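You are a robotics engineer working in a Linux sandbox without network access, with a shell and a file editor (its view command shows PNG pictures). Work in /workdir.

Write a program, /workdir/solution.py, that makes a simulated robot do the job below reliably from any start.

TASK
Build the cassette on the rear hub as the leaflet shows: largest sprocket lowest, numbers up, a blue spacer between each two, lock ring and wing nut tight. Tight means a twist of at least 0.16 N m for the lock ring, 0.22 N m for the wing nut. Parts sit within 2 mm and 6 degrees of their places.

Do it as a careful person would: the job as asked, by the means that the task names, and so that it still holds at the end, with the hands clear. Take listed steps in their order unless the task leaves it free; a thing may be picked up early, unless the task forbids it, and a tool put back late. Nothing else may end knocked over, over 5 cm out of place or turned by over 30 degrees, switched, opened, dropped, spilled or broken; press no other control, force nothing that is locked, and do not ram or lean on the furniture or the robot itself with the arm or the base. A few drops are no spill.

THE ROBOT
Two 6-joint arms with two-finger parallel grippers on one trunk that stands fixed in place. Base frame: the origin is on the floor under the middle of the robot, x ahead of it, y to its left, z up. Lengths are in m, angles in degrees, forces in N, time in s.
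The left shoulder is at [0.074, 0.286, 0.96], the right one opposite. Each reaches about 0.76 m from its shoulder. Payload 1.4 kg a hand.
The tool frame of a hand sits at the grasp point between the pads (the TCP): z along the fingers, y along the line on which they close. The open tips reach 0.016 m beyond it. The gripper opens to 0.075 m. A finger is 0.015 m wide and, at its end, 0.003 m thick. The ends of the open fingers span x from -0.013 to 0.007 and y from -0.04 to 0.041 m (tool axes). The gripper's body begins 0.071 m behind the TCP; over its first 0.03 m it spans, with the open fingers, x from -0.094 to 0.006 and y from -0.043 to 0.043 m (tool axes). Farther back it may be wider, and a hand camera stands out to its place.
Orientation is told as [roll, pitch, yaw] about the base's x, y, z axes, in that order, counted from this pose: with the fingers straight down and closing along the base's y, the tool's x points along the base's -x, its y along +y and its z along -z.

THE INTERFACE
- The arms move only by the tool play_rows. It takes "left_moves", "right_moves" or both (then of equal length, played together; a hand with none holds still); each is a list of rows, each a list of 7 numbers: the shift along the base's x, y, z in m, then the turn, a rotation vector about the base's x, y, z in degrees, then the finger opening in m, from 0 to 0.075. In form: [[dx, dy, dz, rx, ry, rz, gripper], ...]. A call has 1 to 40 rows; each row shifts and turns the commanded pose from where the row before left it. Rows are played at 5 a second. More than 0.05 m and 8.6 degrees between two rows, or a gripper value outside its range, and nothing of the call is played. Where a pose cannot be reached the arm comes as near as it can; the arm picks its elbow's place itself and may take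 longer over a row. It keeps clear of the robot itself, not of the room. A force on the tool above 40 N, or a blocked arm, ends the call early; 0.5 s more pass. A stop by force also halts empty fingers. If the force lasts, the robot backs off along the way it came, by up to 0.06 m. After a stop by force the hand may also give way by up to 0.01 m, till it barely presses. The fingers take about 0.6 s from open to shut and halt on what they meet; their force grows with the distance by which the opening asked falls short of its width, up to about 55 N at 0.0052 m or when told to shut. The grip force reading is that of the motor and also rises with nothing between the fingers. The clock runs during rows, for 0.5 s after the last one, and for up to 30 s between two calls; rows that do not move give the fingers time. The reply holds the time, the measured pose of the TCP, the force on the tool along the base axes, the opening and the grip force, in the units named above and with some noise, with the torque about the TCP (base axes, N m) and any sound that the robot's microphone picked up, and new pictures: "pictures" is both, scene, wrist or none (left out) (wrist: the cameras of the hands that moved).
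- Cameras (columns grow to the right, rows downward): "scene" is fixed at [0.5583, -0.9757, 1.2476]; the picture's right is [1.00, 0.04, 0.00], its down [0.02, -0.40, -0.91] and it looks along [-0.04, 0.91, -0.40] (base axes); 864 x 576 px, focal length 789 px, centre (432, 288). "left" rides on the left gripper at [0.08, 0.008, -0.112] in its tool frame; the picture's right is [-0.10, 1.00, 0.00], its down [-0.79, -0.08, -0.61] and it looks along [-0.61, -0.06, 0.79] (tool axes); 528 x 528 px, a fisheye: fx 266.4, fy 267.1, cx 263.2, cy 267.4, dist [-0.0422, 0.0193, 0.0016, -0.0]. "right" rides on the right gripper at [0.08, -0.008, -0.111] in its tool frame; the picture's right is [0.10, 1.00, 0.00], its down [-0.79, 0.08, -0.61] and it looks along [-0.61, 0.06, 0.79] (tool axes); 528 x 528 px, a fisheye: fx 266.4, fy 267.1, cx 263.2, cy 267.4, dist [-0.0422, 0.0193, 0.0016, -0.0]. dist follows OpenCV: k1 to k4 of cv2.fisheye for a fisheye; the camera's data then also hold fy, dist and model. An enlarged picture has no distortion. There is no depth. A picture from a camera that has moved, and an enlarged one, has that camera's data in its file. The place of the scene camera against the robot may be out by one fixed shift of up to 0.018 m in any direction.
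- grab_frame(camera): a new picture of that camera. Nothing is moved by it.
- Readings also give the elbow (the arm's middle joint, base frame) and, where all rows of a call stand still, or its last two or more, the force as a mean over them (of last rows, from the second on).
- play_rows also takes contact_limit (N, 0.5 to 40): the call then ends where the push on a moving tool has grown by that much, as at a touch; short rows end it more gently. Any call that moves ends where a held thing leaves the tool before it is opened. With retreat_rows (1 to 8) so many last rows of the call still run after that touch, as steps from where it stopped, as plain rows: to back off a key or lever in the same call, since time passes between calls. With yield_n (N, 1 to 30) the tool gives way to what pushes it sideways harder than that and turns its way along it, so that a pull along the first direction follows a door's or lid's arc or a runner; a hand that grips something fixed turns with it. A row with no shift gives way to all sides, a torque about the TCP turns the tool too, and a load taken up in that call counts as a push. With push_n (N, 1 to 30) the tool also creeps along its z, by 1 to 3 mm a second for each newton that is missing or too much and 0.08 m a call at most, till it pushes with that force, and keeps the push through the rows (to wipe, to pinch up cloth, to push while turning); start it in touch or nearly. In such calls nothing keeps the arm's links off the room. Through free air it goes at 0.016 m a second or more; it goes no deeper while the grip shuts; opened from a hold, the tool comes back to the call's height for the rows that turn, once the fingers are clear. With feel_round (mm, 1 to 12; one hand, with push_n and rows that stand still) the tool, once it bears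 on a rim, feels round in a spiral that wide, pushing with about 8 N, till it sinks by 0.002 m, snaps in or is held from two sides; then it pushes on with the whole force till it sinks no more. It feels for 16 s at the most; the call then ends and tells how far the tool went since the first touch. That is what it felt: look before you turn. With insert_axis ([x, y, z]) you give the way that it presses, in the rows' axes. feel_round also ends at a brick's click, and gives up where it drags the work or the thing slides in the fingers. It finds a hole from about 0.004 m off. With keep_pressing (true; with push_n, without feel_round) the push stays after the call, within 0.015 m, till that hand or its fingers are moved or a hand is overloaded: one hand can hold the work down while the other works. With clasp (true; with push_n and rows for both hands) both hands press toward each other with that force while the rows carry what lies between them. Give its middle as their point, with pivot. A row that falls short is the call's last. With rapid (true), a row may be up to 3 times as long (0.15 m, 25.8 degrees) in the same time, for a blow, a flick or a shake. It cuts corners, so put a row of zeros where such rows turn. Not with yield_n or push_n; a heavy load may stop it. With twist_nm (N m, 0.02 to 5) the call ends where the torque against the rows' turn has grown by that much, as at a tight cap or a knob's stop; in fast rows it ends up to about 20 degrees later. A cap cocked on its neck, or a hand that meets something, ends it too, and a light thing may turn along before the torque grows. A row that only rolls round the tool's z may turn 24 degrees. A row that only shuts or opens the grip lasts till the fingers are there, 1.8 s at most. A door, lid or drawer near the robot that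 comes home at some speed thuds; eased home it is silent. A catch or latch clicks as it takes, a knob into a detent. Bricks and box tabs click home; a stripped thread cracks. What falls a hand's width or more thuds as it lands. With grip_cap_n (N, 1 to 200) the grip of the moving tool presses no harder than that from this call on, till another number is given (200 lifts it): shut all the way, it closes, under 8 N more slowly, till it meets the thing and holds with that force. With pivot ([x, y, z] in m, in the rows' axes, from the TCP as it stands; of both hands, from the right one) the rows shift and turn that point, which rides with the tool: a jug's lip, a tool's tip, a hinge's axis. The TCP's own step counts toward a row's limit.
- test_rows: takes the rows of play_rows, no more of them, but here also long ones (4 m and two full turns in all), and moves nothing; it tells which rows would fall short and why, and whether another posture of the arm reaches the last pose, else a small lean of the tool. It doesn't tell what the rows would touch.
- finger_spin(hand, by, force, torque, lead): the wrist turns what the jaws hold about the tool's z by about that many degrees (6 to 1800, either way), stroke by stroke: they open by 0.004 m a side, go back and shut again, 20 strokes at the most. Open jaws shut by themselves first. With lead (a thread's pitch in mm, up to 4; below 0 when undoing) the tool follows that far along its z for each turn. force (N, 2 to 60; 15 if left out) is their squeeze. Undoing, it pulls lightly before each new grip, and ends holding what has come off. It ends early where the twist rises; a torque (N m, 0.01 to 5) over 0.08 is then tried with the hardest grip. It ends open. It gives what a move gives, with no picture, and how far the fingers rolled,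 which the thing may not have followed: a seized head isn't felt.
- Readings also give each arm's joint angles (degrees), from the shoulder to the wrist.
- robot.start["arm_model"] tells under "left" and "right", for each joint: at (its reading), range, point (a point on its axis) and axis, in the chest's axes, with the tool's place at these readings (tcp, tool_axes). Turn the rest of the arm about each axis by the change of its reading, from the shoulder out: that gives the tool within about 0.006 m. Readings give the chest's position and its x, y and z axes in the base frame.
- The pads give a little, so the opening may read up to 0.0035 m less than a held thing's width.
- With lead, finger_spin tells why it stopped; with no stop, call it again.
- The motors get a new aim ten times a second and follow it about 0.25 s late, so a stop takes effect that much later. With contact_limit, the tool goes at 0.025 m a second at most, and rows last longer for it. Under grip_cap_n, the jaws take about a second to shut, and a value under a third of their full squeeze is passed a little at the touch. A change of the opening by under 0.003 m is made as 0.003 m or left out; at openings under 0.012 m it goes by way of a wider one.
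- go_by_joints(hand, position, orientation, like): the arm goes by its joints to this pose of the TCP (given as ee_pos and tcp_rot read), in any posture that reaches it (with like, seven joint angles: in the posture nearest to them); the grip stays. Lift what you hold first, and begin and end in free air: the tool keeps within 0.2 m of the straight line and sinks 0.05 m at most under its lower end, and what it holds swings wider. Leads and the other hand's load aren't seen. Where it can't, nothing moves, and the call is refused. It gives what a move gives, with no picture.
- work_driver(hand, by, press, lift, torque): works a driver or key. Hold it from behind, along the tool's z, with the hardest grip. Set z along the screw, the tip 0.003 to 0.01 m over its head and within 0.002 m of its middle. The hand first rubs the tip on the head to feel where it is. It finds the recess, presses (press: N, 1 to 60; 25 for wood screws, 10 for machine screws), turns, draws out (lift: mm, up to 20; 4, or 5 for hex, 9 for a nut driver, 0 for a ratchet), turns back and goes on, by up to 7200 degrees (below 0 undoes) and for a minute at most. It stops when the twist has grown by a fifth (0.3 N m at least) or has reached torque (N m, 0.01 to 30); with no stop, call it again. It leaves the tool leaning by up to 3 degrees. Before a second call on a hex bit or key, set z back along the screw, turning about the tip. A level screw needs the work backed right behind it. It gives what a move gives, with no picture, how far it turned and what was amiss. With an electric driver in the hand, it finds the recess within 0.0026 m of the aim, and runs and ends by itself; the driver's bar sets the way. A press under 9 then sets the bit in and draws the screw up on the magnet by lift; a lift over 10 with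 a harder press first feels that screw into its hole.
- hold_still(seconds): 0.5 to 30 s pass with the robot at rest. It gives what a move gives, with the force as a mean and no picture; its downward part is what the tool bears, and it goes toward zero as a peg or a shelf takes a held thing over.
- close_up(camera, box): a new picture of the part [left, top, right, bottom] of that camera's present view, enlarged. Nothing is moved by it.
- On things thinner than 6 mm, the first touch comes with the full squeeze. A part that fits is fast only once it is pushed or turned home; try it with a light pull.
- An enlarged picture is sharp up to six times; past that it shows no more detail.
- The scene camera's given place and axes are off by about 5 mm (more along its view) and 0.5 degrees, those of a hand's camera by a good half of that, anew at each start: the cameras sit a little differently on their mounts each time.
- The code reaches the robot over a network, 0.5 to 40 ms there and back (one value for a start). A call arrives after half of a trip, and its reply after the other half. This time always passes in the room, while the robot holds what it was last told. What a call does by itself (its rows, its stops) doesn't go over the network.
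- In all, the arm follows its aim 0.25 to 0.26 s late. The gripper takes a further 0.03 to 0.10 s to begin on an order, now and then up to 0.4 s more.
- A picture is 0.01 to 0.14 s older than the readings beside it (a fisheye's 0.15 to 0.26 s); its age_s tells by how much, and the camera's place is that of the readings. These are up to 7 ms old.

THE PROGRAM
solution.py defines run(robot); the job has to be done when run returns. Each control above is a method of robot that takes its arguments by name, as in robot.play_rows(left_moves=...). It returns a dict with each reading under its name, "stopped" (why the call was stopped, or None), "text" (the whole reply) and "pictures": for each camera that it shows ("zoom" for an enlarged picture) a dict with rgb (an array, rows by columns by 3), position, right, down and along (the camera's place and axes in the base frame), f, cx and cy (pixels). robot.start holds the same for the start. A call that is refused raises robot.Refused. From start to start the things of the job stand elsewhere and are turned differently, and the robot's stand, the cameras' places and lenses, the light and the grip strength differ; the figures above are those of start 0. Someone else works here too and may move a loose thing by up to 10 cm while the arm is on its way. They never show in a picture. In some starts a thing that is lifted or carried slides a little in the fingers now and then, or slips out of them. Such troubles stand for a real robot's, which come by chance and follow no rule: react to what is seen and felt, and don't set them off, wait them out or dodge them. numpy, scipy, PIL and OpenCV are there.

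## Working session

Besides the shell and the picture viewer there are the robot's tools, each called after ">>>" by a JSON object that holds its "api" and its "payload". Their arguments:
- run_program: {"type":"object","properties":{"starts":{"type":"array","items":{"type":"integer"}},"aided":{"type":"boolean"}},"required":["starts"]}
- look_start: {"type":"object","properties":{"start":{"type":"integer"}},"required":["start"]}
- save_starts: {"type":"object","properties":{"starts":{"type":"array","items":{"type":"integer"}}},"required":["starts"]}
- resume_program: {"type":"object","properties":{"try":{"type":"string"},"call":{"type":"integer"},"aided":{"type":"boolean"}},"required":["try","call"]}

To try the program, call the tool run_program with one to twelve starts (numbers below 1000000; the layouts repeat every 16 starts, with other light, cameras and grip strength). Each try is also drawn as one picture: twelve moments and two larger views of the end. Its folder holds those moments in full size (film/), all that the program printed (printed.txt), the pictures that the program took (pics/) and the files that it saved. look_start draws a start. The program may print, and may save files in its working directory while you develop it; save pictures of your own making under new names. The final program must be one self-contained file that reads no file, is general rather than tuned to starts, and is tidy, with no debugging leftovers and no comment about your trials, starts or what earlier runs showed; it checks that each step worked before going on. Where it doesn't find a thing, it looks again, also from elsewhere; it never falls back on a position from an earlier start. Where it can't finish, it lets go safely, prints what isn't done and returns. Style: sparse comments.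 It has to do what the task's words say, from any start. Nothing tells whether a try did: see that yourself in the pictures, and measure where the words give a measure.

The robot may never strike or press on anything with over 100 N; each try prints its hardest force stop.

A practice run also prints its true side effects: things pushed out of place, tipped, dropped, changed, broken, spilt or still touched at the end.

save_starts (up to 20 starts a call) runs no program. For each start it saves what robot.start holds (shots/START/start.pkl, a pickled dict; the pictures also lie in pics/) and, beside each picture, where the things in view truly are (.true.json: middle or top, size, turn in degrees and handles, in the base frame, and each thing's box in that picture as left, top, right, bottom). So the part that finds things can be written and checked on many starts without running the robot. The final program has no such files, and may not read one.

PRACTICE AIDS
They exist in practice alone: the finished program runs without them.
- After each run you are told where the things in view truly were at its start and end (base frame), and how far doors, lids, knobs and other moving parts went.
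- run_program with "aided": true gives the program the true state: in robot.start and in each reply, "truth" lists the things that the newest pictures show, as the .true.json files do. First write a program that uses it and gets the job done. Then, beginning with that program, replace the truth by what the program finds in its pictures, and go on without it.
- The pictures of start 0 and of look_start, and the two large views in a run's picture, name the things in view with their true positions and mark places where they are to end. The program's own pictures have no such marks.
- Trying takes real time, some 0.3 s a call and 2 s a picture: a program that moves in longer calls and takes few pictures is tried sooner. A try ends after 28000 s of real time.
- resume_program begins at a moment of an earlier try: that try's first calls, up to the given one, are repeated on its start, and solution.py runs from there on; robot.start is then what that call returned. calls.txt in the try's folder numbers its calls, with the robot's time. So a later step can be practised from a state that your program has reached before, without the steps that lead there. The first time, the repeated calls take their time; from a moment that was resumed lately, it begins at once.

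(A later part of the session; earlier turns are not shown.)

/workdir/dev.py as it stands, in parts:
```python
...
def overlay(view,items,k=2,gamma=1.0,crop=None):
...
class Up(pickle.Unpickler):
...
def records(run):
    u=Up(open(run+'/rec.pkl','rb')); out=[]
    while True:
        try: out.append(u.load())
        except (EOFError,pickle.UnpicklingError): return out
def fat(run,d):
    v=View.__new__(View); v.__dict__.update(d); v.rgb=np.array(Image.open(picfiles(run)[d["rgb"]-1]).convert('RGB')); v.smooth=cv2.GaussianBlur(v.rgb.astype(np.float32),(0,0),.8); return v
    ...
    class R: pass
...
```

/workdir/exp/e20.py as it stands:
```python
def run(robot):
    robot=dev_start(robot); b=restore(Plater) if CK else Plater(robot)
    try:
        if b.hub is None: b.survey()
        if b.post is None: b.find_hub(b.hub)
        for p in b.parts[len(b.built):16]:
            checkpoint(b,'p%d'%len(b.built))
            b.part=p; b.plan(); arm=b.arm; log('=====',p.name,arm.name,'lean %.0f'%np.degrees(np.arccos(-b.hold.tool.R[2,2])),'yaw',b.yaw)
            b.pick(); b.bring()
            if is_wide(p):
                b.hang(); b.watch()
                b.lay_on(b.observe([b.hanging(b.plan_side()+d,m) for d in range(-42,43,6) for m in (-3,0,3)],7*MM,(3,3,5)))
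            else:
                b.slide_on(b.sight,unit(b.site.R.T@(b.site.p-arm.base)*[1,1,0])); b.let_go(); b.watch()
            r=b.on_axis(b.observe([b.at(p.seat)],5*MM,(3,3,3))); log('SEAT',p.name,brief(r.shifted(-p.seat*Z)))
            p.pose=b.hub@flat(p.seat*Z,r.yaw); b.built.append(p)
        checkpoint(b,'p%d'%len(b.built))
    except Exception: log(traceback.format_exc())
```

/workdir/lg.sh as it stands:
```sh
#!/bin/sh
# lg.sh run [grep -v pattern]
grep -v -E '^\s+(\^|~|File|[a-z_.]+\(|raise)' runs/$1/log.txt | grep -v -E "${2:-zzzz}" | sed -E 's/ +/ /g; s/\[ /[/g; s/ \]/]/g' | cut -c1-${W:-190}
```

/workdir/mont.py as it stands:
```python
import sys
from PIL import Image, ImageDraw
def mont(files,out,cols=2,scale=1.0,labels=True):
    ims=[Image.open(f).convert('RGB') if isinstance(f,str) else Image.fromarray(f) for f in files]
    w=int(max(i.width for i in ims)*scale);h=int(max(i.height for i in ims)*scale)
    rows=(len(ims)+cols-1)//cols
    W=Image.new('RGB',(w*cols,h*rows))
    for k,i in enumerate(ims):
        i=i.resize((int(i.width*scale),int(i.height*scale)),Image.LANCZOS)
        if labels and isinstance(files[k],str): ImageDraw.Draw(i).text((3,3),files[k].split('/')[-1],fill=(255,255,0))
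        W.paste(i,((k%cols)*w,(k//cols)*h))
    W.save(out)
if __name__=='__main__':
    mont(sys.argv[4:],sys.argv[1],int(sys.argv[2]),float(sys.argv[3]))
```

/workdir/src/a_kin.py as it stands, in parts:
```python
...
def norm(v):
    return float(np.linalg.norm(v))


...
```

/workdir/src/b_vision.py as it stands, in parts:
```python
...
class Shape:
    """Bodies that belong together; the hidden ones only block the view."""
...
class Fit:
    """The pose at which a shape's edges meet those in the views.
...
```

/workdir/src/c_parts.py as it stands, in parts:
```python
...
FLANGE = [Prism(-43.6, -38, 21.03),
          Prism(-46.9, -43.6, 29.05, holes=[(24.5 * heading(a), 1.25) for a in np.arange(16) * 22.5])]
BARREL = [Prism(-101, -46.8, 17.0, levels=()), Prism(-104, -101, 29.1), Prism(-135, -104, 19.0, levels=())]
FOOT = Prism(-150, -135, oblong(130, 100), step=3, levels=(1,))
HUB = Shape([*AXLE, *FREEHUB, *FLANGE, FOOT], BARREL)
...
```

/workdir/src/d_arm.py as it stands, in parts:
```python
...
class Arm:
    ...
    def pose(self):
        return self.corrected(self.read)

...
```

```bash
cd /workdir && for r in 0 2 6 7; do echo "--- $r"; W=150 ./lg.sh 036_start$r 'settle|CK| site ' | tail -n +2 | cut -c1-150; done
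```

```text
--- 0
[p64 77.8s] close 0.95 [0.47 -0.07 -1.05] yaw -0.0 tilt [0.36 -0.44]
[p65 88.6s] held 0.90 [2.39 2.88 1.] yaw -0.0 tilt [-0.11 0.33] w 51.2 corner [-24.99 34.81 -4.8]
[p66 92.7s] held 0.87 [0.18 -0.14 -0.07] yaw 0.0 tilt [-0.04 0.02] w 51.2 corner [-25.17 34.96 -4.72]
[p66 92.7s] at [-8.38 0. 51.38] yaw 39.1 tilt [1.09 -1.15] [-0.2 1. -0.8]
[p67 96.0s] held 0.89 [-0.12 0.09 0.01] yaw -0.0 tilt [0.03 0.02] w 51.2 corner [-25.04 34.87 -4.75]
[p67 96.0s] at [-6.94 4.03 26.36] yaw 39.4 tilt [-0.01 -0.67] [-0.5 0.7 -0.5]
[p68 106.9s] eye 0.94 0.69 [-3.45 3.18 -10.43] yaw 39.2 tilt [-16.43 -43.54] hub [-2.37 1.75 -0.] [-2.3 -0.1 -1.7]
[p70 120.4s] w 1.2
[p71 121.2s] eye 0.89 0.64 [-3.4 4.07 -10.2] yaw 39.3 tilt [-15.4 -41.71] hub [-2.59 1.5 -0.] [0.2 -0.6 0.4]
[p72 134.7s] eye 0.90 0.72 [2.08 5.16 12.64] yaw 70.0 tilt [-0.09 -0.3] hub [-2.78 1.37 0.] [-2.8 -0.3 0.2]
[p73 145.8s] eye 0.92 0.68 [0.86 1.35 -3.37] yaw 69.7 tilt [0.75 0.53] hub [-2.4 1.79 -0.] [-3.4 -1. 1.7]
[p74 154.7s] eye 0.30 0.55 [3.76 1.81 -5.36] yaw 71.6 tilt [6.22 5.96] hub [-3.29 1.47 0.] [-5.1 -6.7 13.2]
[p75 154.7s] eye 0.91 0.60 [2.2 0.74 -2.09] yaw 71.3 tilt [6.5 8.04] hub [-3.28 1.47 0.] [-5.1 -6.7 13.2]
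[p76 161.4s] eye 0.15 0.43 [-1.07 -2.08 -42.1] yaw 70.0 tilt [-1.81 -0.2] hub [-2.83 1.42 0.] [0.4 -0.1 -0.8]
[p76 161.4s] Traceback (most recent call last):
 r=b.on_axis(b.observe([b.at(p.seat)],5*MM,(3,3,3))); log('SEAT',p.name,brief(r.shifted(-p.seat*Z)))
 ray = unit(pose.p - self.hub_by_readings.inv @ (eye.read @ eye.mount).p)
AttributeError: 'NoneType' object has no attribute 'p'

--- 2
[p51 58.7s] close 0.96 [0.38 0.26 -0.42] yaw 0.0 tilt [-0.05 0.2]
[p52 71.4s] held 0.91 [2.94 2.29 0.75] yaw 0.0 tilt [0.08 -0.11] w 51.3 corner [-26.73 34.13 -5.2]
[p53 75.9s] held 0.94 [0.07 -0.05 -0.06] yaw -0.0 tilt [-0.01 -0.01] w 51.3 corner [-26.79 34.18 -5.13]
[p53 75.9s] at [-2.5 2.52 51.56] yaw 50.2 tilt [0.43 -0.23] [2.9 0.5 0.4]
[p54 79.2s] held 0.92 [-0.07 0.03 0.03] yaw -0.0 tilt [0.01 0.01] w 51.3 corner [-26.72 34.15 -5.18]
[p54 79.2s] at [-2.83 5.64 26.08] yaw 50.0 tilt [0.86 -0.38] [-1.4 -0.4 1.2]
[p55 90.7s] eye 0.97 0.76 [-4.5 3.31 -8.47] yaw 50.8 tilt [-16.85 -45.48] hub [0.4 0.34 0.] [-2.3 0.4 -0.6]
[p57 103.7s] w 1.3
[p58 104.4s] eye 0.96 0.79 [-4.55 3.32 -8.42] yaw 50.8 tilt [-16.85 -45.34] hub [0.39 0.31 0.] [-2.5 -3.3 -0.4]
[p59 111.5s] eye 0.94 0.76 [-4.35 3.91 10.08] yaw 69.8 tilt [0.23 -0.06] hub [0.38 0.27 0.] [-2.2 -0.8 1.7]
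[p60 120.6s] eye 0.93 0.70 [0.6 0.33 -10.76] yaw 69.2 tilt [-0.54 -1.01] hub [0.43 0.36 0.] [-1.2 0.1 1.6]
[p61 124.9s] eye 0.93 0.75 [0.28 0.93 -35.82] yaw 70.0 tilt [-0.31 0.06] hub [0.35 0.19 0.] [-2.5 -0.6 0.8]
[p62 129.9s] eye 0.95 0.76 [0.49 1.07 -39.24] yaw 70.0 tilt [-0.25 0.17] hub [0.35 0.16 0.] [1.5 1.8 -2.1]
[p62 129.9s] SEAT spoke guard [-0.12 0.08 -0.04] yaw 70.0 tilt [-0.25 0.17]
[p62 129.9s] ===== 32-tooth sprocket left lean 28 yaw 320.0
[p64 138.2s] close 0.92 [-0.16 -0.09 -0.11] yaw 0.0 tilt [-0.01 0.02]
[p65 149.2s] held 0.91 [-1.59 -0.48 2.16] yaw -0.5 tilt [-0.02 0.27] w 46.4 corner [-35.79 -17.6 -6.88]
[p66 154.0s] held 0.85 [0. 0.02 -0.01] yaw -0.0 tilt [0.02 -0.] w 46.4 corner [-35.79 -17.62 -6.87]
[p66 154.0s] at [-6.56 2.94 49.97] yaw -40.0 tilt [0.32 -0.1] [-2.4 0. -2.8]
[p67 157.4s] held 0.87 [0.01 0.03 -0.] yaw 0.0 tilt [0. 0.01] w 46.4 corner [-35.8 -17.65 -6.87]
[p67 157.4s] at [-5.98 6.86 23.76] yaw -39.8 tilt [0.51 -0.08] [0. 0.3 -0.1]
[p68 171.2s] eye 0.25 0.42 [-8.33 4.61 -0.95] yaw -39.3 tilt [-13.26 -29.8] hub [0.45 0.04 0.] [1.5 1.8 -2.1]
[p68 171.2s] Traceback (most recent call last):
 if (pose @ h.tool).R[2, 2] < -0.6 * sin(pose.tilt)])[1]
TypeError: unsupported operand type(s) for @: 'NoneType' and 'Pose'

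--- 6
[p72 79.5s] close 0.95 [-0.27 -0.07 -0.41] yaw 0.0 tilt [-0.04 0.21]
[p73 90.2s] held 0.92 [1.65 2.23 -1.8] yaw 0.0 tilt [-1. 0.79] w 47.7 corner [-24.8 34.52 -2.54]
[p74 94.8s] held 0.90 [0.14 -0.07 -0.1] yaw -0.0 tilt [-0.03 -0.03] w 47.7 corner [-24.94 34.6 -2.4]
[p74 94.8s] at [-1.8 -3.62 52.24] yaw 160.2 tilt [0.43 0.86] [-3.3 1. -0.1]
[p75 97.3s] held 0.89 [-0.04 0.06 0.05] yaw 0.0 tilt [0.04 -0.01] w 47.7 corner [-24.9 34.54 -2.46]
[p75 97.3s] at [-5.48 -4.44 24.88] yaw 160.0 tilt [-0.04 0.81] [0.1 0.8 0.]
[p76 106.2s] eye 0.96 0.80 [-4.69 -4.15 -8.96] yaw 160.0 tilt [41.86 -24.49] hub [0.41 0.07 -0.] [-3. -0.7 -1.1]
[p78 123.7s] w 1.1
[p79 124.4s] eye 0.29 0.78 [-3.02 -1.27 -2.79] yaw 159.1 tilt [40.74 -26.28] hub [0.5 -0.03 -0.] [-1.8 -0.8 1.6]
[p80 124.4s] eye 0.48 0.76 [-11.1 -0.15 -13.39] yaw 160.9 tilt [39.13 -26.4] hub [0.5 -0.03 -0.] [-1.8 -0.8 1.6]
[p80 124.4s] Traceback (most recent call last):
 pose = self.follow_plate()
<run_path>.Failed: the spoke guard is not in the fingers

--- 7
[p59 70.4s] close 0.95 [-0.14 0.03 -0.95] yaw -0.0 tilt [0.14 -0.33]
[p60 79.3s] held 0.92 [0.47 1.62 0.79] yaw 0.0 tilt [0.05 -0.03] w 49.6 corner [-25.93 33.89 -5.1]
[p61 83.5s] held 0.93 [0.14 -0.04 -0.07] yaw -0.0 tilt [0. -0.11] w 49.6 corner [-26.08 33.92 -4.98]
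[p61 83.5s] at [-3.56 1.58 47.67] yaw 40.1 tilt [0.64 -0.5] [-0.8 0.1 -0.7]
[p62 86.7s] held 0.92 [-0.06 0.01 0.04] yaw -0.0 tilt [0.01 -0.05] w 49.6 corner [-26.02 33.91 -5.]
[p62 86.7s] at [-4.03 0.34 21.16] yaw 39.6 tilt [0.79 -0.4] [0.2 -0.1 1.1]
[p63 99.3s] eye 0.94 0.74 [-5.34 0.34 -5.71] yaw 40.7 tilt [0.31 -47.79] hub [0.33 0.45 0.] [-3.7 0.5 -1.3]
[p65 116.9s] w 1.4
[p66 117.6s] eye 0.93 0.75 [-5.17 0.53 -5.78] yaw 40.6 tilt [-0.05 -47.68] hub [0.29 0.38 0.] [-2. -1.1 0.2]
[p67 128.0s] eye 0.91 0.75 [-5.24 2.26 11.95] yaw 69.8 tilt [0.64 0.77] hub [0.2 0.25 0.] [-1.7 -1.8 0.6]
[p68 141.0s] eye 0.97 0.69 [0.65 0.93 -10.98] yaw 69.7 tilt [-0.59 -0.36] hub [0.28 0.29 0.] [-0.2 0.3 0.7]
[p69 144.0s] eye 0.96 0.73 [0.6 0.65 -36.7] yaw 69.7 tilt [-0.08 -0.19] hub [0.23 0.24 0.] [-1.1 -1.3 0.9]
[p70 149.0s] eye 0.95 0.73 [0.4 0.77 -38.83] yaw 70.0 tilt [-0.2 0.16] hub [0.29 0.33 0.] [1.4 0.3 -1.5]
[p70 149.0s] SEAT spoke guard [-0.16 0.15 0.03] yaw 70.0 tilt [-0.2 0.16]
[p70 149.0s] ===== 32-tooth sprocket left lean 28 yaw 320.0
[p72 156.4s] close 0.91 [0.36 0.07 -0.8] yaw 0.1 tilt [-0.11 -0.13]
[p73 163.8s] held 0.89 [-2.67 -0.13 0.05] yaw -0.1 tilt [0.01 0.29] w 46.4 corner [-35.75 -17.93 -3.79]
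[p73 169.7s] Traceback (most recent call last):
<run_path>.Failed: the left arm has no clear way
```

```bash
cd /workdir && cat > /tmp/f.py <<'E'
from dev import *
ims=[]
for st in (0,2,6,7):
    run=f'runs/036_start{st}'; R=[r for r in records(run) if r['tag']=='locate' and 'find_hub' in r['where'] and len(r['views'])==2]
    r=max(R[-2:],key=lambda r:r['score']); vs=[fat(run,d) for d in r['views']]; o=r['a'][2]; cam=vs[0].pose.p; d0=norm(r['pose'].p-cam)
    out=[]
    for name,V,sh in (('both',vs,HUB),('near',vs[:1],HUB),('foot',vs[1:],Shape([FOOT],[*BARREL,*FLANGE])),('far',vs[1:],HUB)):
        f=Fit(V,sh,r['pose'],[.01]*3+[3,3,2],o,spans=(3,2,2)); out.append('%s %.2f %.1f'%(name,f.score,(norm(f.pose.p-cam)-d0)*1e3))
    print(st,'%.0f'%(d0*1e3),out)
    if st in (0,7): ims+=[overlay(v,[(HUB,r['pose'],o)],2,.6,560) for v in vs]
mont(ims,'/tmp/m.png',2,1)
E
python3 - < /tmp/f.py
```

```text
0 283 ['both 0.69 -0.0', 'near 0.73 -0.1', 'foot 0.38 -0.6', 'far 0.53 -0.1']
2 277 ['both 0.80 -0.0', 'near 0.81 0.0', 'foot 0.52 3.0', 'far 0.80 0.2']
6 270 ['both 0.76 -0.0', 'near 0.78 -0.1', 'foot 0.83 -0.5', 'far 0.81 -2.4']
7 272 ['both 0.81 0.0', 'near 0.81 -0.1', 'foot 0.43 0.8', 'far 0.81 0.1']
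```

View /tmp/m.png

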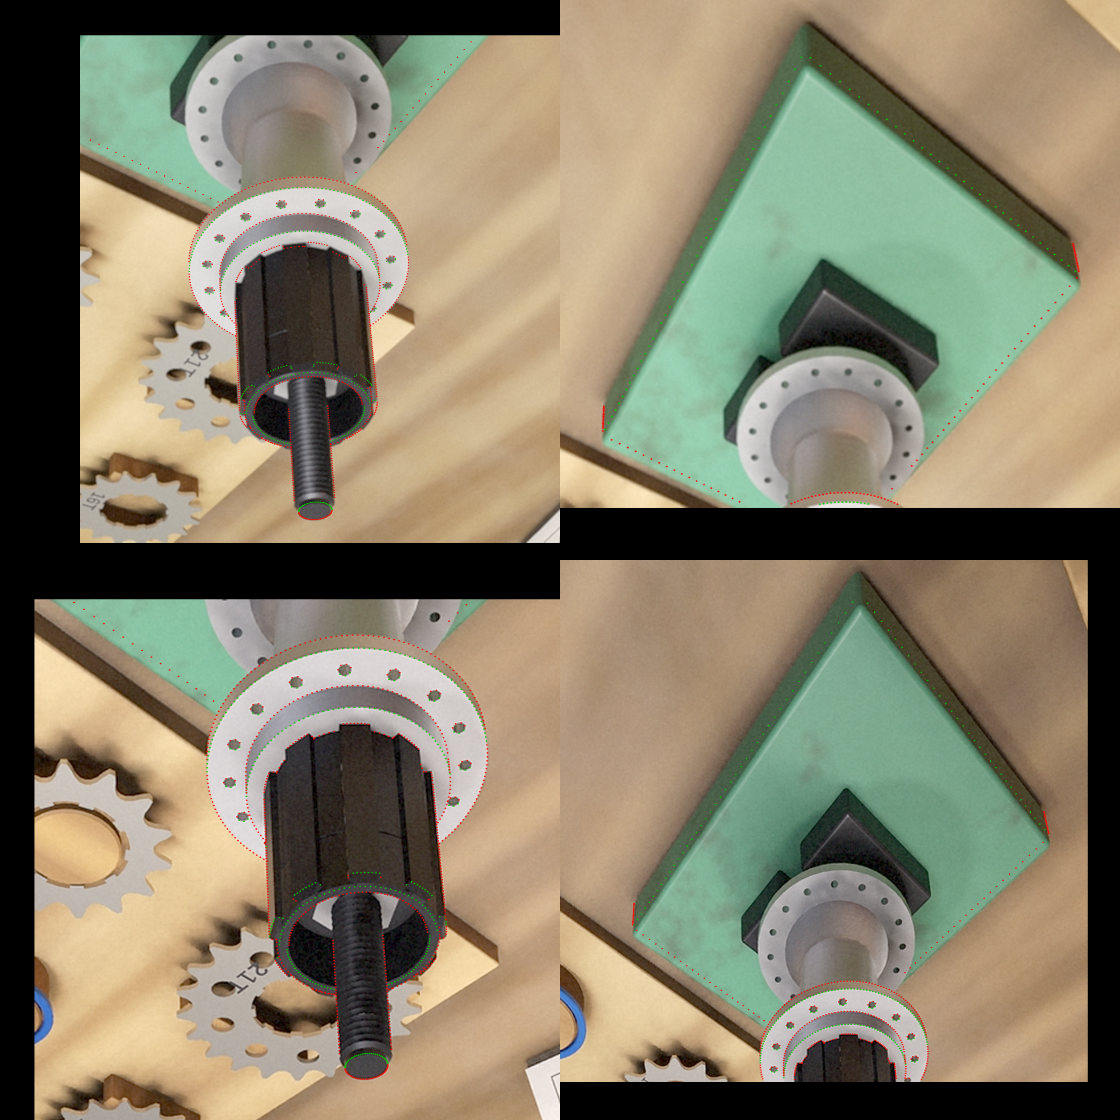

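```bash
cd /workdir && ls && wc -l src/*.py devhead.py dev.py exp/e20.py
```

```text
cal0.py
cal1.py
dev.py
devhead.py
exp
geo0.py
kin.py
lg.sh
lib0.py
mk.sh
mont.py
pics
runs
shots
show.py
solution.py
src
start0
t1.py
t10.py
t2.py
t3.py
t4.py
t5.py
t6.py
t7.py
t8.py
t9.py
vis0.py
  155 src/a_kin.py
  329 src/b_vision.py
  196 src/c_parts.py
  159 src/d_arm.py
   67 src/e_room.py
  156 src/f_bench.py
   77 src/g_hold.py
  135 src/h_job.py
   97 src/i_fit.py
   87 src/j_wide.py
   82 devhead.py
  114 dev.py
   18 exp/e20.py
 1672 total
```

```bash
cd /workdir && cat src/c_parts.py src/d_arm.py
```

```text
# ---------------------------------------------------------------- the parts

TOOTH = (0, 0.08, 0.16, 0.24, 0.32, 0.425, 0.5), (-3.85, -3.7, -3.25, -2.35, -0.7, 2.1, 2.25)
SPLINE = 40.0


def notched(count, width, radius, notch):
    """Radii of a circle with evenly spread notches, the first on the x axis."""
    return np.where(abs(radius * sin(wrap(ANGLES, 360 / count))) < width / 2, notch, radius)


def oblong(length, width):
    return 0.5 / np.maximum(abs(cos(ANGLES)) / length, abs(sin(ANGLES)) / width)


def blueness(rgb):
    return np.log((2 * rgb[..., 2] + 16) / (rgb[..., 0] + rgb[..., 1] + 16))


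class Part:
    """Its frame lies in the middle of its underside.

    seat: its height on the hub (mm), from the top of the freehub. mouth: the height at which it begins to go on.
    period: the turn after which its outline repeats, 0 if it is round.
    stand: how far over the table it is laid out (mm).
    """

    likely = 0.36

    def __init__(self, name, bodies, seat, period=0.0, stand=21.0, colour=None, mouth=0.0):
        self.name, self.shape, self.seat, self.period = name, Shape(bodies), seat * MM, period
        self.radius, self.height, self.stand, self.colour = bodies[0].radius, bodies[0].high, stand * MM, colour
        self.outline, self.repeat, self.mouth, self.pose = self.shape, period, mouth * MM, None
        rim = heading(np.arange(0, 360, 30)) * self.radius
        self.hull = np.vstack([rim, rim + Z * self.height] + [b.points for b in bodies if isinstance(b, Block)])
        self.middle = Z * self.hull[:, 2].max() / 2
        self.face = heading(np.arange(0, 360, 15)) * (bodies[0].bore.radius.max() + 1.4 * MM) + Z * self.height

    def turned(self, pose, doubt=180.0, apart=1.4 * MM):
        """The pose in each turn that needs trying when its own is known to within so many degrees."""
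        half = min(doubt, self.period / 2)
        count = int(np.radians(half) * self.shape.radius / apart + 0.5)
        return [pose @ flat(0 * Z, k * half / (count + 0.5)) for k in range(-count, count + 1)]

    def either_way_up(self, pose):
        return [pose]

    def nearest(self, pose, other):
        """Of the turns that leave it as it is, the one nearest to another pose."""
        off = (pose.inv @ other).yaw
        return pose @ flat(0 * Z, off - wrap(off, self.repeat) if self.repeat else off)

    def spots(self, view, point, count):
        """Where it may lie round a point of an overhead view: (match, guesses)."""
        guesses = self.turned(flat(point), apart=2.5 * MM)
        return [(match, self.turned(pose)) for match, pose in search(view, self.outline, guesses, 0.075, count=count)
                if match > self.likely and self.has_colour(view, pose)]

    def has_colour(self, view, pose):
        if self.colour is None:
            return True
        rgb = sample(view.rgb, view.project(pose @ self.face)[None])[0].astype(float)
        return np.mean(self.colour(*rgb.T)) > 0.5

    def find(self, views, guesses, radius, tilt, others=()):
        """Its fit, when nothing sure is known of its turn."""
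        return locate(views, self.outline, guesses, radius, (tilt, tilt, 8 if self.period else 0.01), others)


class Sprocket(Part):
    likely = 0.24

    def __init__(self, teeth, seat):
        pitch = 360 / teeth
        circle = 6.35 / sin(pitch / 2)
        rim = circle + np.interp(abs(wrap(ANGLES, pitch)) / pitch, *TOOTH)
        holes = [((circle - 13.25) * heading(a), 4.2) for a in range(10, 360, 40) if teeth > 20]
        super().__init__(f"{teeth}-tooth sprocket", [Prism(0, 2, rim, notched(9, 4.4, 17.6, 16.3), holes)], seat, pitch)
        self.teeth, self.outline, self.repeat = teeth, Shape([Prism(0, 2, rim)]), 360 / np.gcd(teeth, 9)

    def find(self, views, guesses, radius, tilt, others=()):
        """Fits the teeth, then tries each of them for the one at which the splines begin."""
        pose = super().find(views, guesses, radius, tilt, others).pose
        turns = [pose @ flat(0 * Z, k * self.period) for k in range(self.teeth // np.gcd(self.teeth, 9))]
        pose = max(turns, key=lambda turn: agreement(views[0], self.shape, turn, others))
        return Fit(views, self.shape, pose, [2 * MM] * 3 + [tilt, tilt, 2], others, spans=(3, 2))


class Tall(Part):
    """A part that may have fallen over. tone: 1 if it is bluer than the wood, -1 if yellower."""

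    def __init__(self, name, bodies, seat, period, stand, tone, mouth):
        super().__init__(name, bodies, seat, period, stand, mouth=mouth)
        self.tone = tone

    def either_way_up(self, pose):
        return [pose] if self.period else [pose, pose @ Pose(self.height * Z, rot(180 * X))]

    def postures(self, point):
        middle = Pose(-self.middle)
        tips = [(45, 0), (68, 0), (90, 0), (90, 17), (90, -17), (112, 0)] if self.period else [(90, 0)]
        return self.turned(flat(point) @ middle, apart=2.5 * MM) + [
            flat(point, yaw) @ Pose(R=rot(X * tip) @ rot(Z * roll)) @ middle
            for tip, roll in tips for yaw in range(0, 360 if self.period else 180, 15)]

    def spots(self, view, point, count):
        tone = blueness(cv2.GaussianBlur(view.smooth, (0, 0), 1))
        wood = tone[(view.smooth[..., 0] > view.smooth[..., 1]) & (tone < -0.25)]
        odd = (tone - np.median(np.r_[wood, 0])) * self.tone > 0.22
        odd = cv2.morphologyEx(odd.astype(np.uint8), cv2.MORPH_OPEN, np.ones((4, 4)))
        _, _, boxes, middles = cv2.connectedComponentsWithStats(cv2.dilate(odd, np.ones((5, 5))))
        size, found = view.pixel_size(point), []
        for box, middle in zip(boxes[1:], middles[1:]):
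            off = (middle - view.project(point)) * [size, -size]
            fill = box[4] * size ** 2 / (self.shape.radius * 2 * self.hull[:, 2].max())
            if abs(off).max() < 0.075 and 0.25 < fill < 2 and box[2:4].max() * size < 2 * self.shape.radius + 0.025:
                found.append((0.2 - abs(off).max(), self.postures(point + np.r_[off, 0.01])))
        return found

    def has_colour(self, view, pose):
        inside = pose @ (np.vstack([0.7 * self.radius * RING + Z * self.height * share for share in (0.3, 0.7)]))
        around = pose @ self.middle + (self.shape.radius + 0.01) * heading(np.arange(0, 360, 15))
        inside, around = (np.median(blueness(sample(view.smooth, view.project(p)[None]))) for p in (inside, around))
        return (inside - around) * self.tone > 0.2

    def find(self, views, guesses, radius, tilt, others=()):
        slack = (12, 12, 12 if self.period else 0.01)
        return locate(views, self.shape, guesses, radius, slack, others, tries=6)


def all_parts():
    parts = [Part("spoke guard", [Prism(0, 2, 68.5, 17.6)], -38)]
    for k, teeth in enumerate((32, 28, 24, 21, 18, 16, 14, 12)):
        if k:
            parts.append(Part("spacer", [Prism(0, 3, 21.0, 17.6, step=0.7, bevel=0.5)], 5 * k - 39, stand=23,
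                              colour=lambda r, g, b: b > 0.95 * r))
        parts.append(Sprocket(teeth, 5 * k - 36))
    ring = [Prism(0, 8.9, 20.2 + 0.42 * cos(30 * ANGLES), 10.45, step=0.7), Prism(-4.2, 0, 14.0, 10.45, levels=(0,))]
    wing = [(7.7, 2.3), (21, 9.3), (23.5, 19.5), (21.5, 22), (14.5, 22), (7.7, 11.5)]
    wings = [Block((s * r, y, z) for r, z in wing for y in (-2, 2)) for s in (1, -1)]
    return parts + [
        Part("lock ring", ring, 1.3, 12, stand=13, colour=lambda r, g, b: r - g > 2 * (g - b) + 15, mouth=5.5),
        Tall("sleeve", [Prism(0, 25.5, 8.3, 5.5, step=0.5, bevel=0.25)], -8.5, 0, stand=3, tone=-1, mouth=28.5),
        Part("washer", [Prism(0, 2, 10.9, 5.45, step=0.5, bevel=0.3)], 17, stand=22, mouth=28.5),
        Tall("wing nut", [Prism(0, 11.5, 9.0, 5.25, step=0.5), *wings], 19, 180, stand=9, tone=1, mouth=26.2)]


AXLE_TOP, HUB_HEIGHT = 0.0285, 0.15
AXLE = [Prism(-8, 26.2, 4.93, levels=()), Prism(26.2, 28.5, 4.05, step=0.4, levels=(1,))]
FREEHUB = [Prism(-38, -1.5, notched(9, 5.7, 17.4, 15.0), step=0.7), Prism(-38, -12, 16.0, levels=(0,)),
           Prism(-12, 0, 16.0, 13.6, levels=(1,), bevel=0.45)]
FLANGE = [Prism(-43.6, -38, 21.03),
          Prism(-46.9, -43.6, 29.05, holes=[(24.5 * heading(a), 1.25) for a in np.arange(16) * 22.5])]
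BARREL = [Prism(-101, -46.8, 17.0, levels=()), Prism(-104, -101, 29.1), Prism(-135, -104, 19.0, levels=())]
FOOT = Prism(-150, -135, oblong(130, 100), step=3, levels=(1,))
HUB = Shape([*AXLE, *FREEHUB, *FLANGE, FOOT], BARREL)
HEAD = np.vstack([0.02 * RING - 0.03 * Z, AXLE_TOP * Z])
RIBS = Shape(FREEHUB[:1], [*AXLE, *FREEHUB[1:], *FLANGE])


def green_feet(view, point):
    """Green oblongs in an overhead view that may be the hub's foot: (misfit, pose of the hub)."""
    red, green, blue = view.smooth.transpose(2, 0, 1)
    mask = ((green > 1.12 * red + 2) & (green > blue)).astype(np.uint8)
    size, found = view.pixel_size(point), []
    for outline in cv2.findContours(mask, cv2.RETR_EXTERNAL, cv2.CHAIN_APPROX_SIMPLE)[0]:
        middle, sides, angle = cv2.minAreaRect(outline)
        misfit = norm(np.sort(sides) * size - [0.10, 0.13])
        if misfit < 0.05:
            at = point + np.r_[(middle - view.project(point)) * [size, -size], -FOOT.high]
            found.append((misfit, flat(at, -angle)))
    return found


# ---------------------------------------------------------------- the hand, in tool axes

TIP = [(4.5, 0, 16), (-5, 0, 16), (4.5, 2.9, 16), (-5, 2.9, 16), (5, 0, -4), (-21.5, 0, -4), (5, 7.3, -4), (-21.5, 4, -4)]
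ROOT = [(5, 0, -3), (-20, 0, -3), (5, 7.2, -3), (-20, 4, -3), (6, 0, -66), (-74, 0, -66), (6, 25, -66), (-74, 10, -66)]
TIPS, ROOTS = ({s: Block(np.array(corners) * [1, s, 1], 0.3) for s in (1, -1)} for corners in (TIP, ROOT))
PALM = [Block(itertools.product((-94, 6), (-43, 43), (-101, -60)), 3),
        Block([(-44 + 32 * cos(a), 32 * sin(a), z) for a in range(0, 360, 45) for z in (-200, -101)], 3)]
CAMERA = [Block(itertools.product((76, 100), (-14, 14), (-136, -109)), 3),
          Block(itertools.product((-12, 76), (-5, 5), (-130, -120)), 3)]
CORNER = np.array([6.8, 0.0, 16.2]) * MM


def hand_shape(width):
    tips, roots = ([Placed(blocks[s], Pose(Y * s * width / 2)) for s in (1, -1)] for blocks in (TIPS, ROOTS))
    return Shape(tips, roots + PALM)


def hand_points(width):
    fingers = [blocks[s].points + Y * s * width / 2 for blocks in (TIPS, ROOTS) for s in (1, -1)]
    return np.vstack(fingers + [block.points for block in PALM + CAMERA])


# ---------------------------------------------------------------- an arm and its camera

OPEN = 0.075


def between(a, b, t):
    return Pose(a.p + t * (b.p - a.p), rot(t * rotvec(b.R @ a.R.T)) @ a.R)


def step(a, b):
    return np.r_[b.p - a.p, rotvec(b.R @ a.R.T)]


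class Arm:
    """Poses are those of the TCP, their axes corrected by how far the wrist stands from its readings."""

    def __init__(self, robot, name):
        start = robot.start
        self.robot, self.name, self.lens = robot, name, start["pictures"][name]
        self.base = start["chest position"] + np.array([0.06, 0.3 * SIDE[name], 0]) @ start["chest axes"]
        self.offset, self.tilt_info, self.tilt_sum = np.zeros(6), np.zeros((3, 3)), np.zeros(3)
        self.note(start)
        self.opening, self.still, self.aim, self.load = min(self.width, OPEN), True, self.read, np.zeros((0, 3))
        self.mount = self.given_mount = self.read.inv @ camera_pose(self.lens)
        self.mount_score = 0.3

    def note(self, reply):
        roll, pitch, yaw = reply[self.name + "_tcp_rot"]
        self.read = Pose(reply[self.name + "_ee_pos"], rot(Z * yaw) @ rot(Y * pitch) @ rot(X * roll) @ DOWN)
        self.width, self.stopped, self.text = reply[self.name + "_width"], reply["stopped"], reply["text"]
        self.force, self.torque = (np.array(reply[f"{self.name}_wrist_{k}"]) for k in ("force", "torque"))

    def joints(self, pose):
        return inverse(self.base, pose)[0]

    def corrected(self, pose, sign=1):
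        q = self.joints(pose)
        return Pose(pose.p, forward(self.base, q + sign * self.offset)[0].R @ forward(self.base, q)[0].R.T @ pose.R)

    @property
    def pose(self):
        return self.corrected(self.read)

    @property
    def target(self):
        """Where it was last sent: where it would be if nothing held it back."""
        return self.corrected(self.aim)

    def play(self, rows, **options):
        rows, self.still = [[*map(float, row), float(self.opening)] for row in rows], False
        for k in range(0, len(rows), 40):
            self.note(self.robot.play_rows(**{self.name + "_moves": rows[k:k + 40]}, **options))
            if self.stopped:
                self.aim = self.read
                if "twist_nm" not in options:
                    raise Failed(self.stopped)
                return False
        return True

    def follow(self, path, pace=1.0, **options):
        """Goes along close-lying poses, gently at both ends."""
        path = [self.aim] + [self.corrected(pose, -1) for pose in path]
        self.aim = path[-1]
        steps = np.array([step(a, b) for a, b in zip(path, path[1:])])
        cost = np.maximum(np.linalg.norm(steps[:, :3], axis=1) / 0.032, np.linalg.norm(steps[:, 3:], axis=1) / 5.5)
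        run = np.r_[0, np.cumsum(cost / pace + 1e-9)]
        t = np.linspace(0, 1, int(np.ceil(run[-1])) + 1)
        at = np.interp(run[-1] * (t - 0.4 * sin(360 * t) / (2 * np.pi)), run, np.arange(len(path)))
        poses = [between(path[int(k)], path[min(int(k) + 1, len(path) - 1)], k % 1) for k in at]
        return self.play([step(a, b) for a, b in zip(poses, poses[1:])], **options)

    def glide(self, goal, pace=0.5, **options):
        return self.follow([goal], pace, **options)

    def trace(self, path, **options):
        """Takes one row for each pose."""
        path = [self.aim] + [self.corrected(pose, -1) for pose in path]
        self.aim = path[-1]
        return self.play([step(a, b) for a, b in zip(path, path[1:])], **options)

    def rest_aim(self):
        if norm(self.read.p - self.aim.p) > 8 * MM:
            self.rest()
            self.aim = self.read

    def rest(self):
        for _ in range(4):
            if self.still:
                return
            before = self.read
            self.play(np.zeros((1, 6)))
            self.still = norm(self.read.p - before.p) < 0.25 * MM

    def settle(self, goal, across=1.5 * MM, along=2.0 * MM, tries=5):
        """Makes up for sag; each try begins with a small hop, which frees the joints."""
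        if norm(goal.p - self.target.p) > 5 * MM or norm(step(self.target, goal)[3:]) > 3:
            self.glide(goal)
        self.aim = self.corrected(goal, -1)
        q = self.joints(self.aim)
        hop = self.joints(self.aim.shifted(5 * MM * Z)) - q
        hop = np.where(abs(hop) < 0.6, np.copysign([0.3, 0.3, 0.6, 0.6, 0.6, 0.6], hop), hop)
        path = [forward(self.base, q + share * hop)[0] for share in (0, 1, 1, 0.6, 0.3, 0.1, 0, 0)]
        rows = np.array([step(a, b) for a, b in zip(path, path[1:])])
        for k in range(tries + 1):
            miss = step(self.read, self.aim)
            if norm(miss[:2]) < across and abs(miss[2]) < along and norm(miss[3:]) < 0.8:
                return True
            if norm(miss[:3]) > 0.03 or norm(miss[3:]) > 8:
                raise Failed(f"the {self.name} arm is held up")
            if k < tries:
                self.play(rows + np.eye(len(rows))[:, :1] * miss * (0.6 if k else 0.9))
                log('      settle', k, step(self.read, self.aim) * [1000, 1000, 1000, 1, 1, 1])
        return False

    def grip(self, opening, force=200):
        self.opening = float(np.clip(opening, 0, OPEN))
        self.play(np.zeros((2, 6)), grip_cap_n=force)

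    def view(self, picture):
        self.read = camera_pose(picture) @ self.given_mount.inv
        return View(picture, self.pose @ self.mount)

    def close_up(self, points, margin):
        """An enlarged picture of these points with a margin round them."""
        self.rest()
        wide, points = View(self.lens, self.pose @ self.mount), np.atleast_2d(points)
        px, middle = wide.project(points), (points.min(0) + points.max(0)) / 2
        half = max(44, np.ptp(px, axis=0).max() / 2 + margin / wide.pixel_size(middle))
        half = int(np.clip(half * (unit(middle - wide.pose.p) @ wide.pose.R[:, 2]), 25, 130))
        middle = np.clip(np.rint((px.min(0) + px.max(0)) / 2), half, np.array(wide.rgb.shape[1::-1]) - half)
        box = [int(v) for v in (*(middle - half), *(middle + half))]
        return self.view(self.robot.close_up(camera=self.name, box=box)["pictures"]["zoom"])

    def blind(self):
        """What its hand hides."""
        return hand_shape(self.width), self.pose

    def calibrate(self):
        """Finds out from the fingertips how the camera sits on the hand."""
        self.grip(0.04)
        view = self.close_up(self.pose @ np.array([[0.005, 0.024, 0.008], [0.005, -0.024, 0.008]]), 0.01)
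        shape, pose = self.blind()
        start = search(view, shape, [pose], 0.009)[0][1]
        fit = Fit([view], shape, pose, [0.005] * 3 + [0.02] * 3, spans=(5, 3, 2, 2), start=start)
        if fit.score > self.mount_score:
            self.mount, self.mount_score = fit.pose.inv @ view.pose, fit.score
        self.grip(OPEN)

    def learn_tilt(self, thing, doubt):
        """Takes a thing seen from the present pose as level, to within so many degrees."""
        q, pose = self.joints(self.pose), self.pose
        axes = np.array([rotvec(forward(self.base, q + d)[0].R @ pose.R.T) for d in np.eye(6)[3:]]).T[:2]
        turn = rotvec(swing(thing.R[:, 2], Z))[:2] + axes @ self.offset[3:]
        self.tilt_info = 0.85 * self.tilt_info + axes.T @ axes / doubt ** 2
        self.tilt_sum = 0.85 * self.tilt_sum + axes.T @ turn / doubt ** 2
        self.offset[3:] = np.linalg.solve(self.tilt_info + np.eye(3) / 2.0 ** 2, self.tilt_sum)
        return self.pose @ pose.inv @ thing
```

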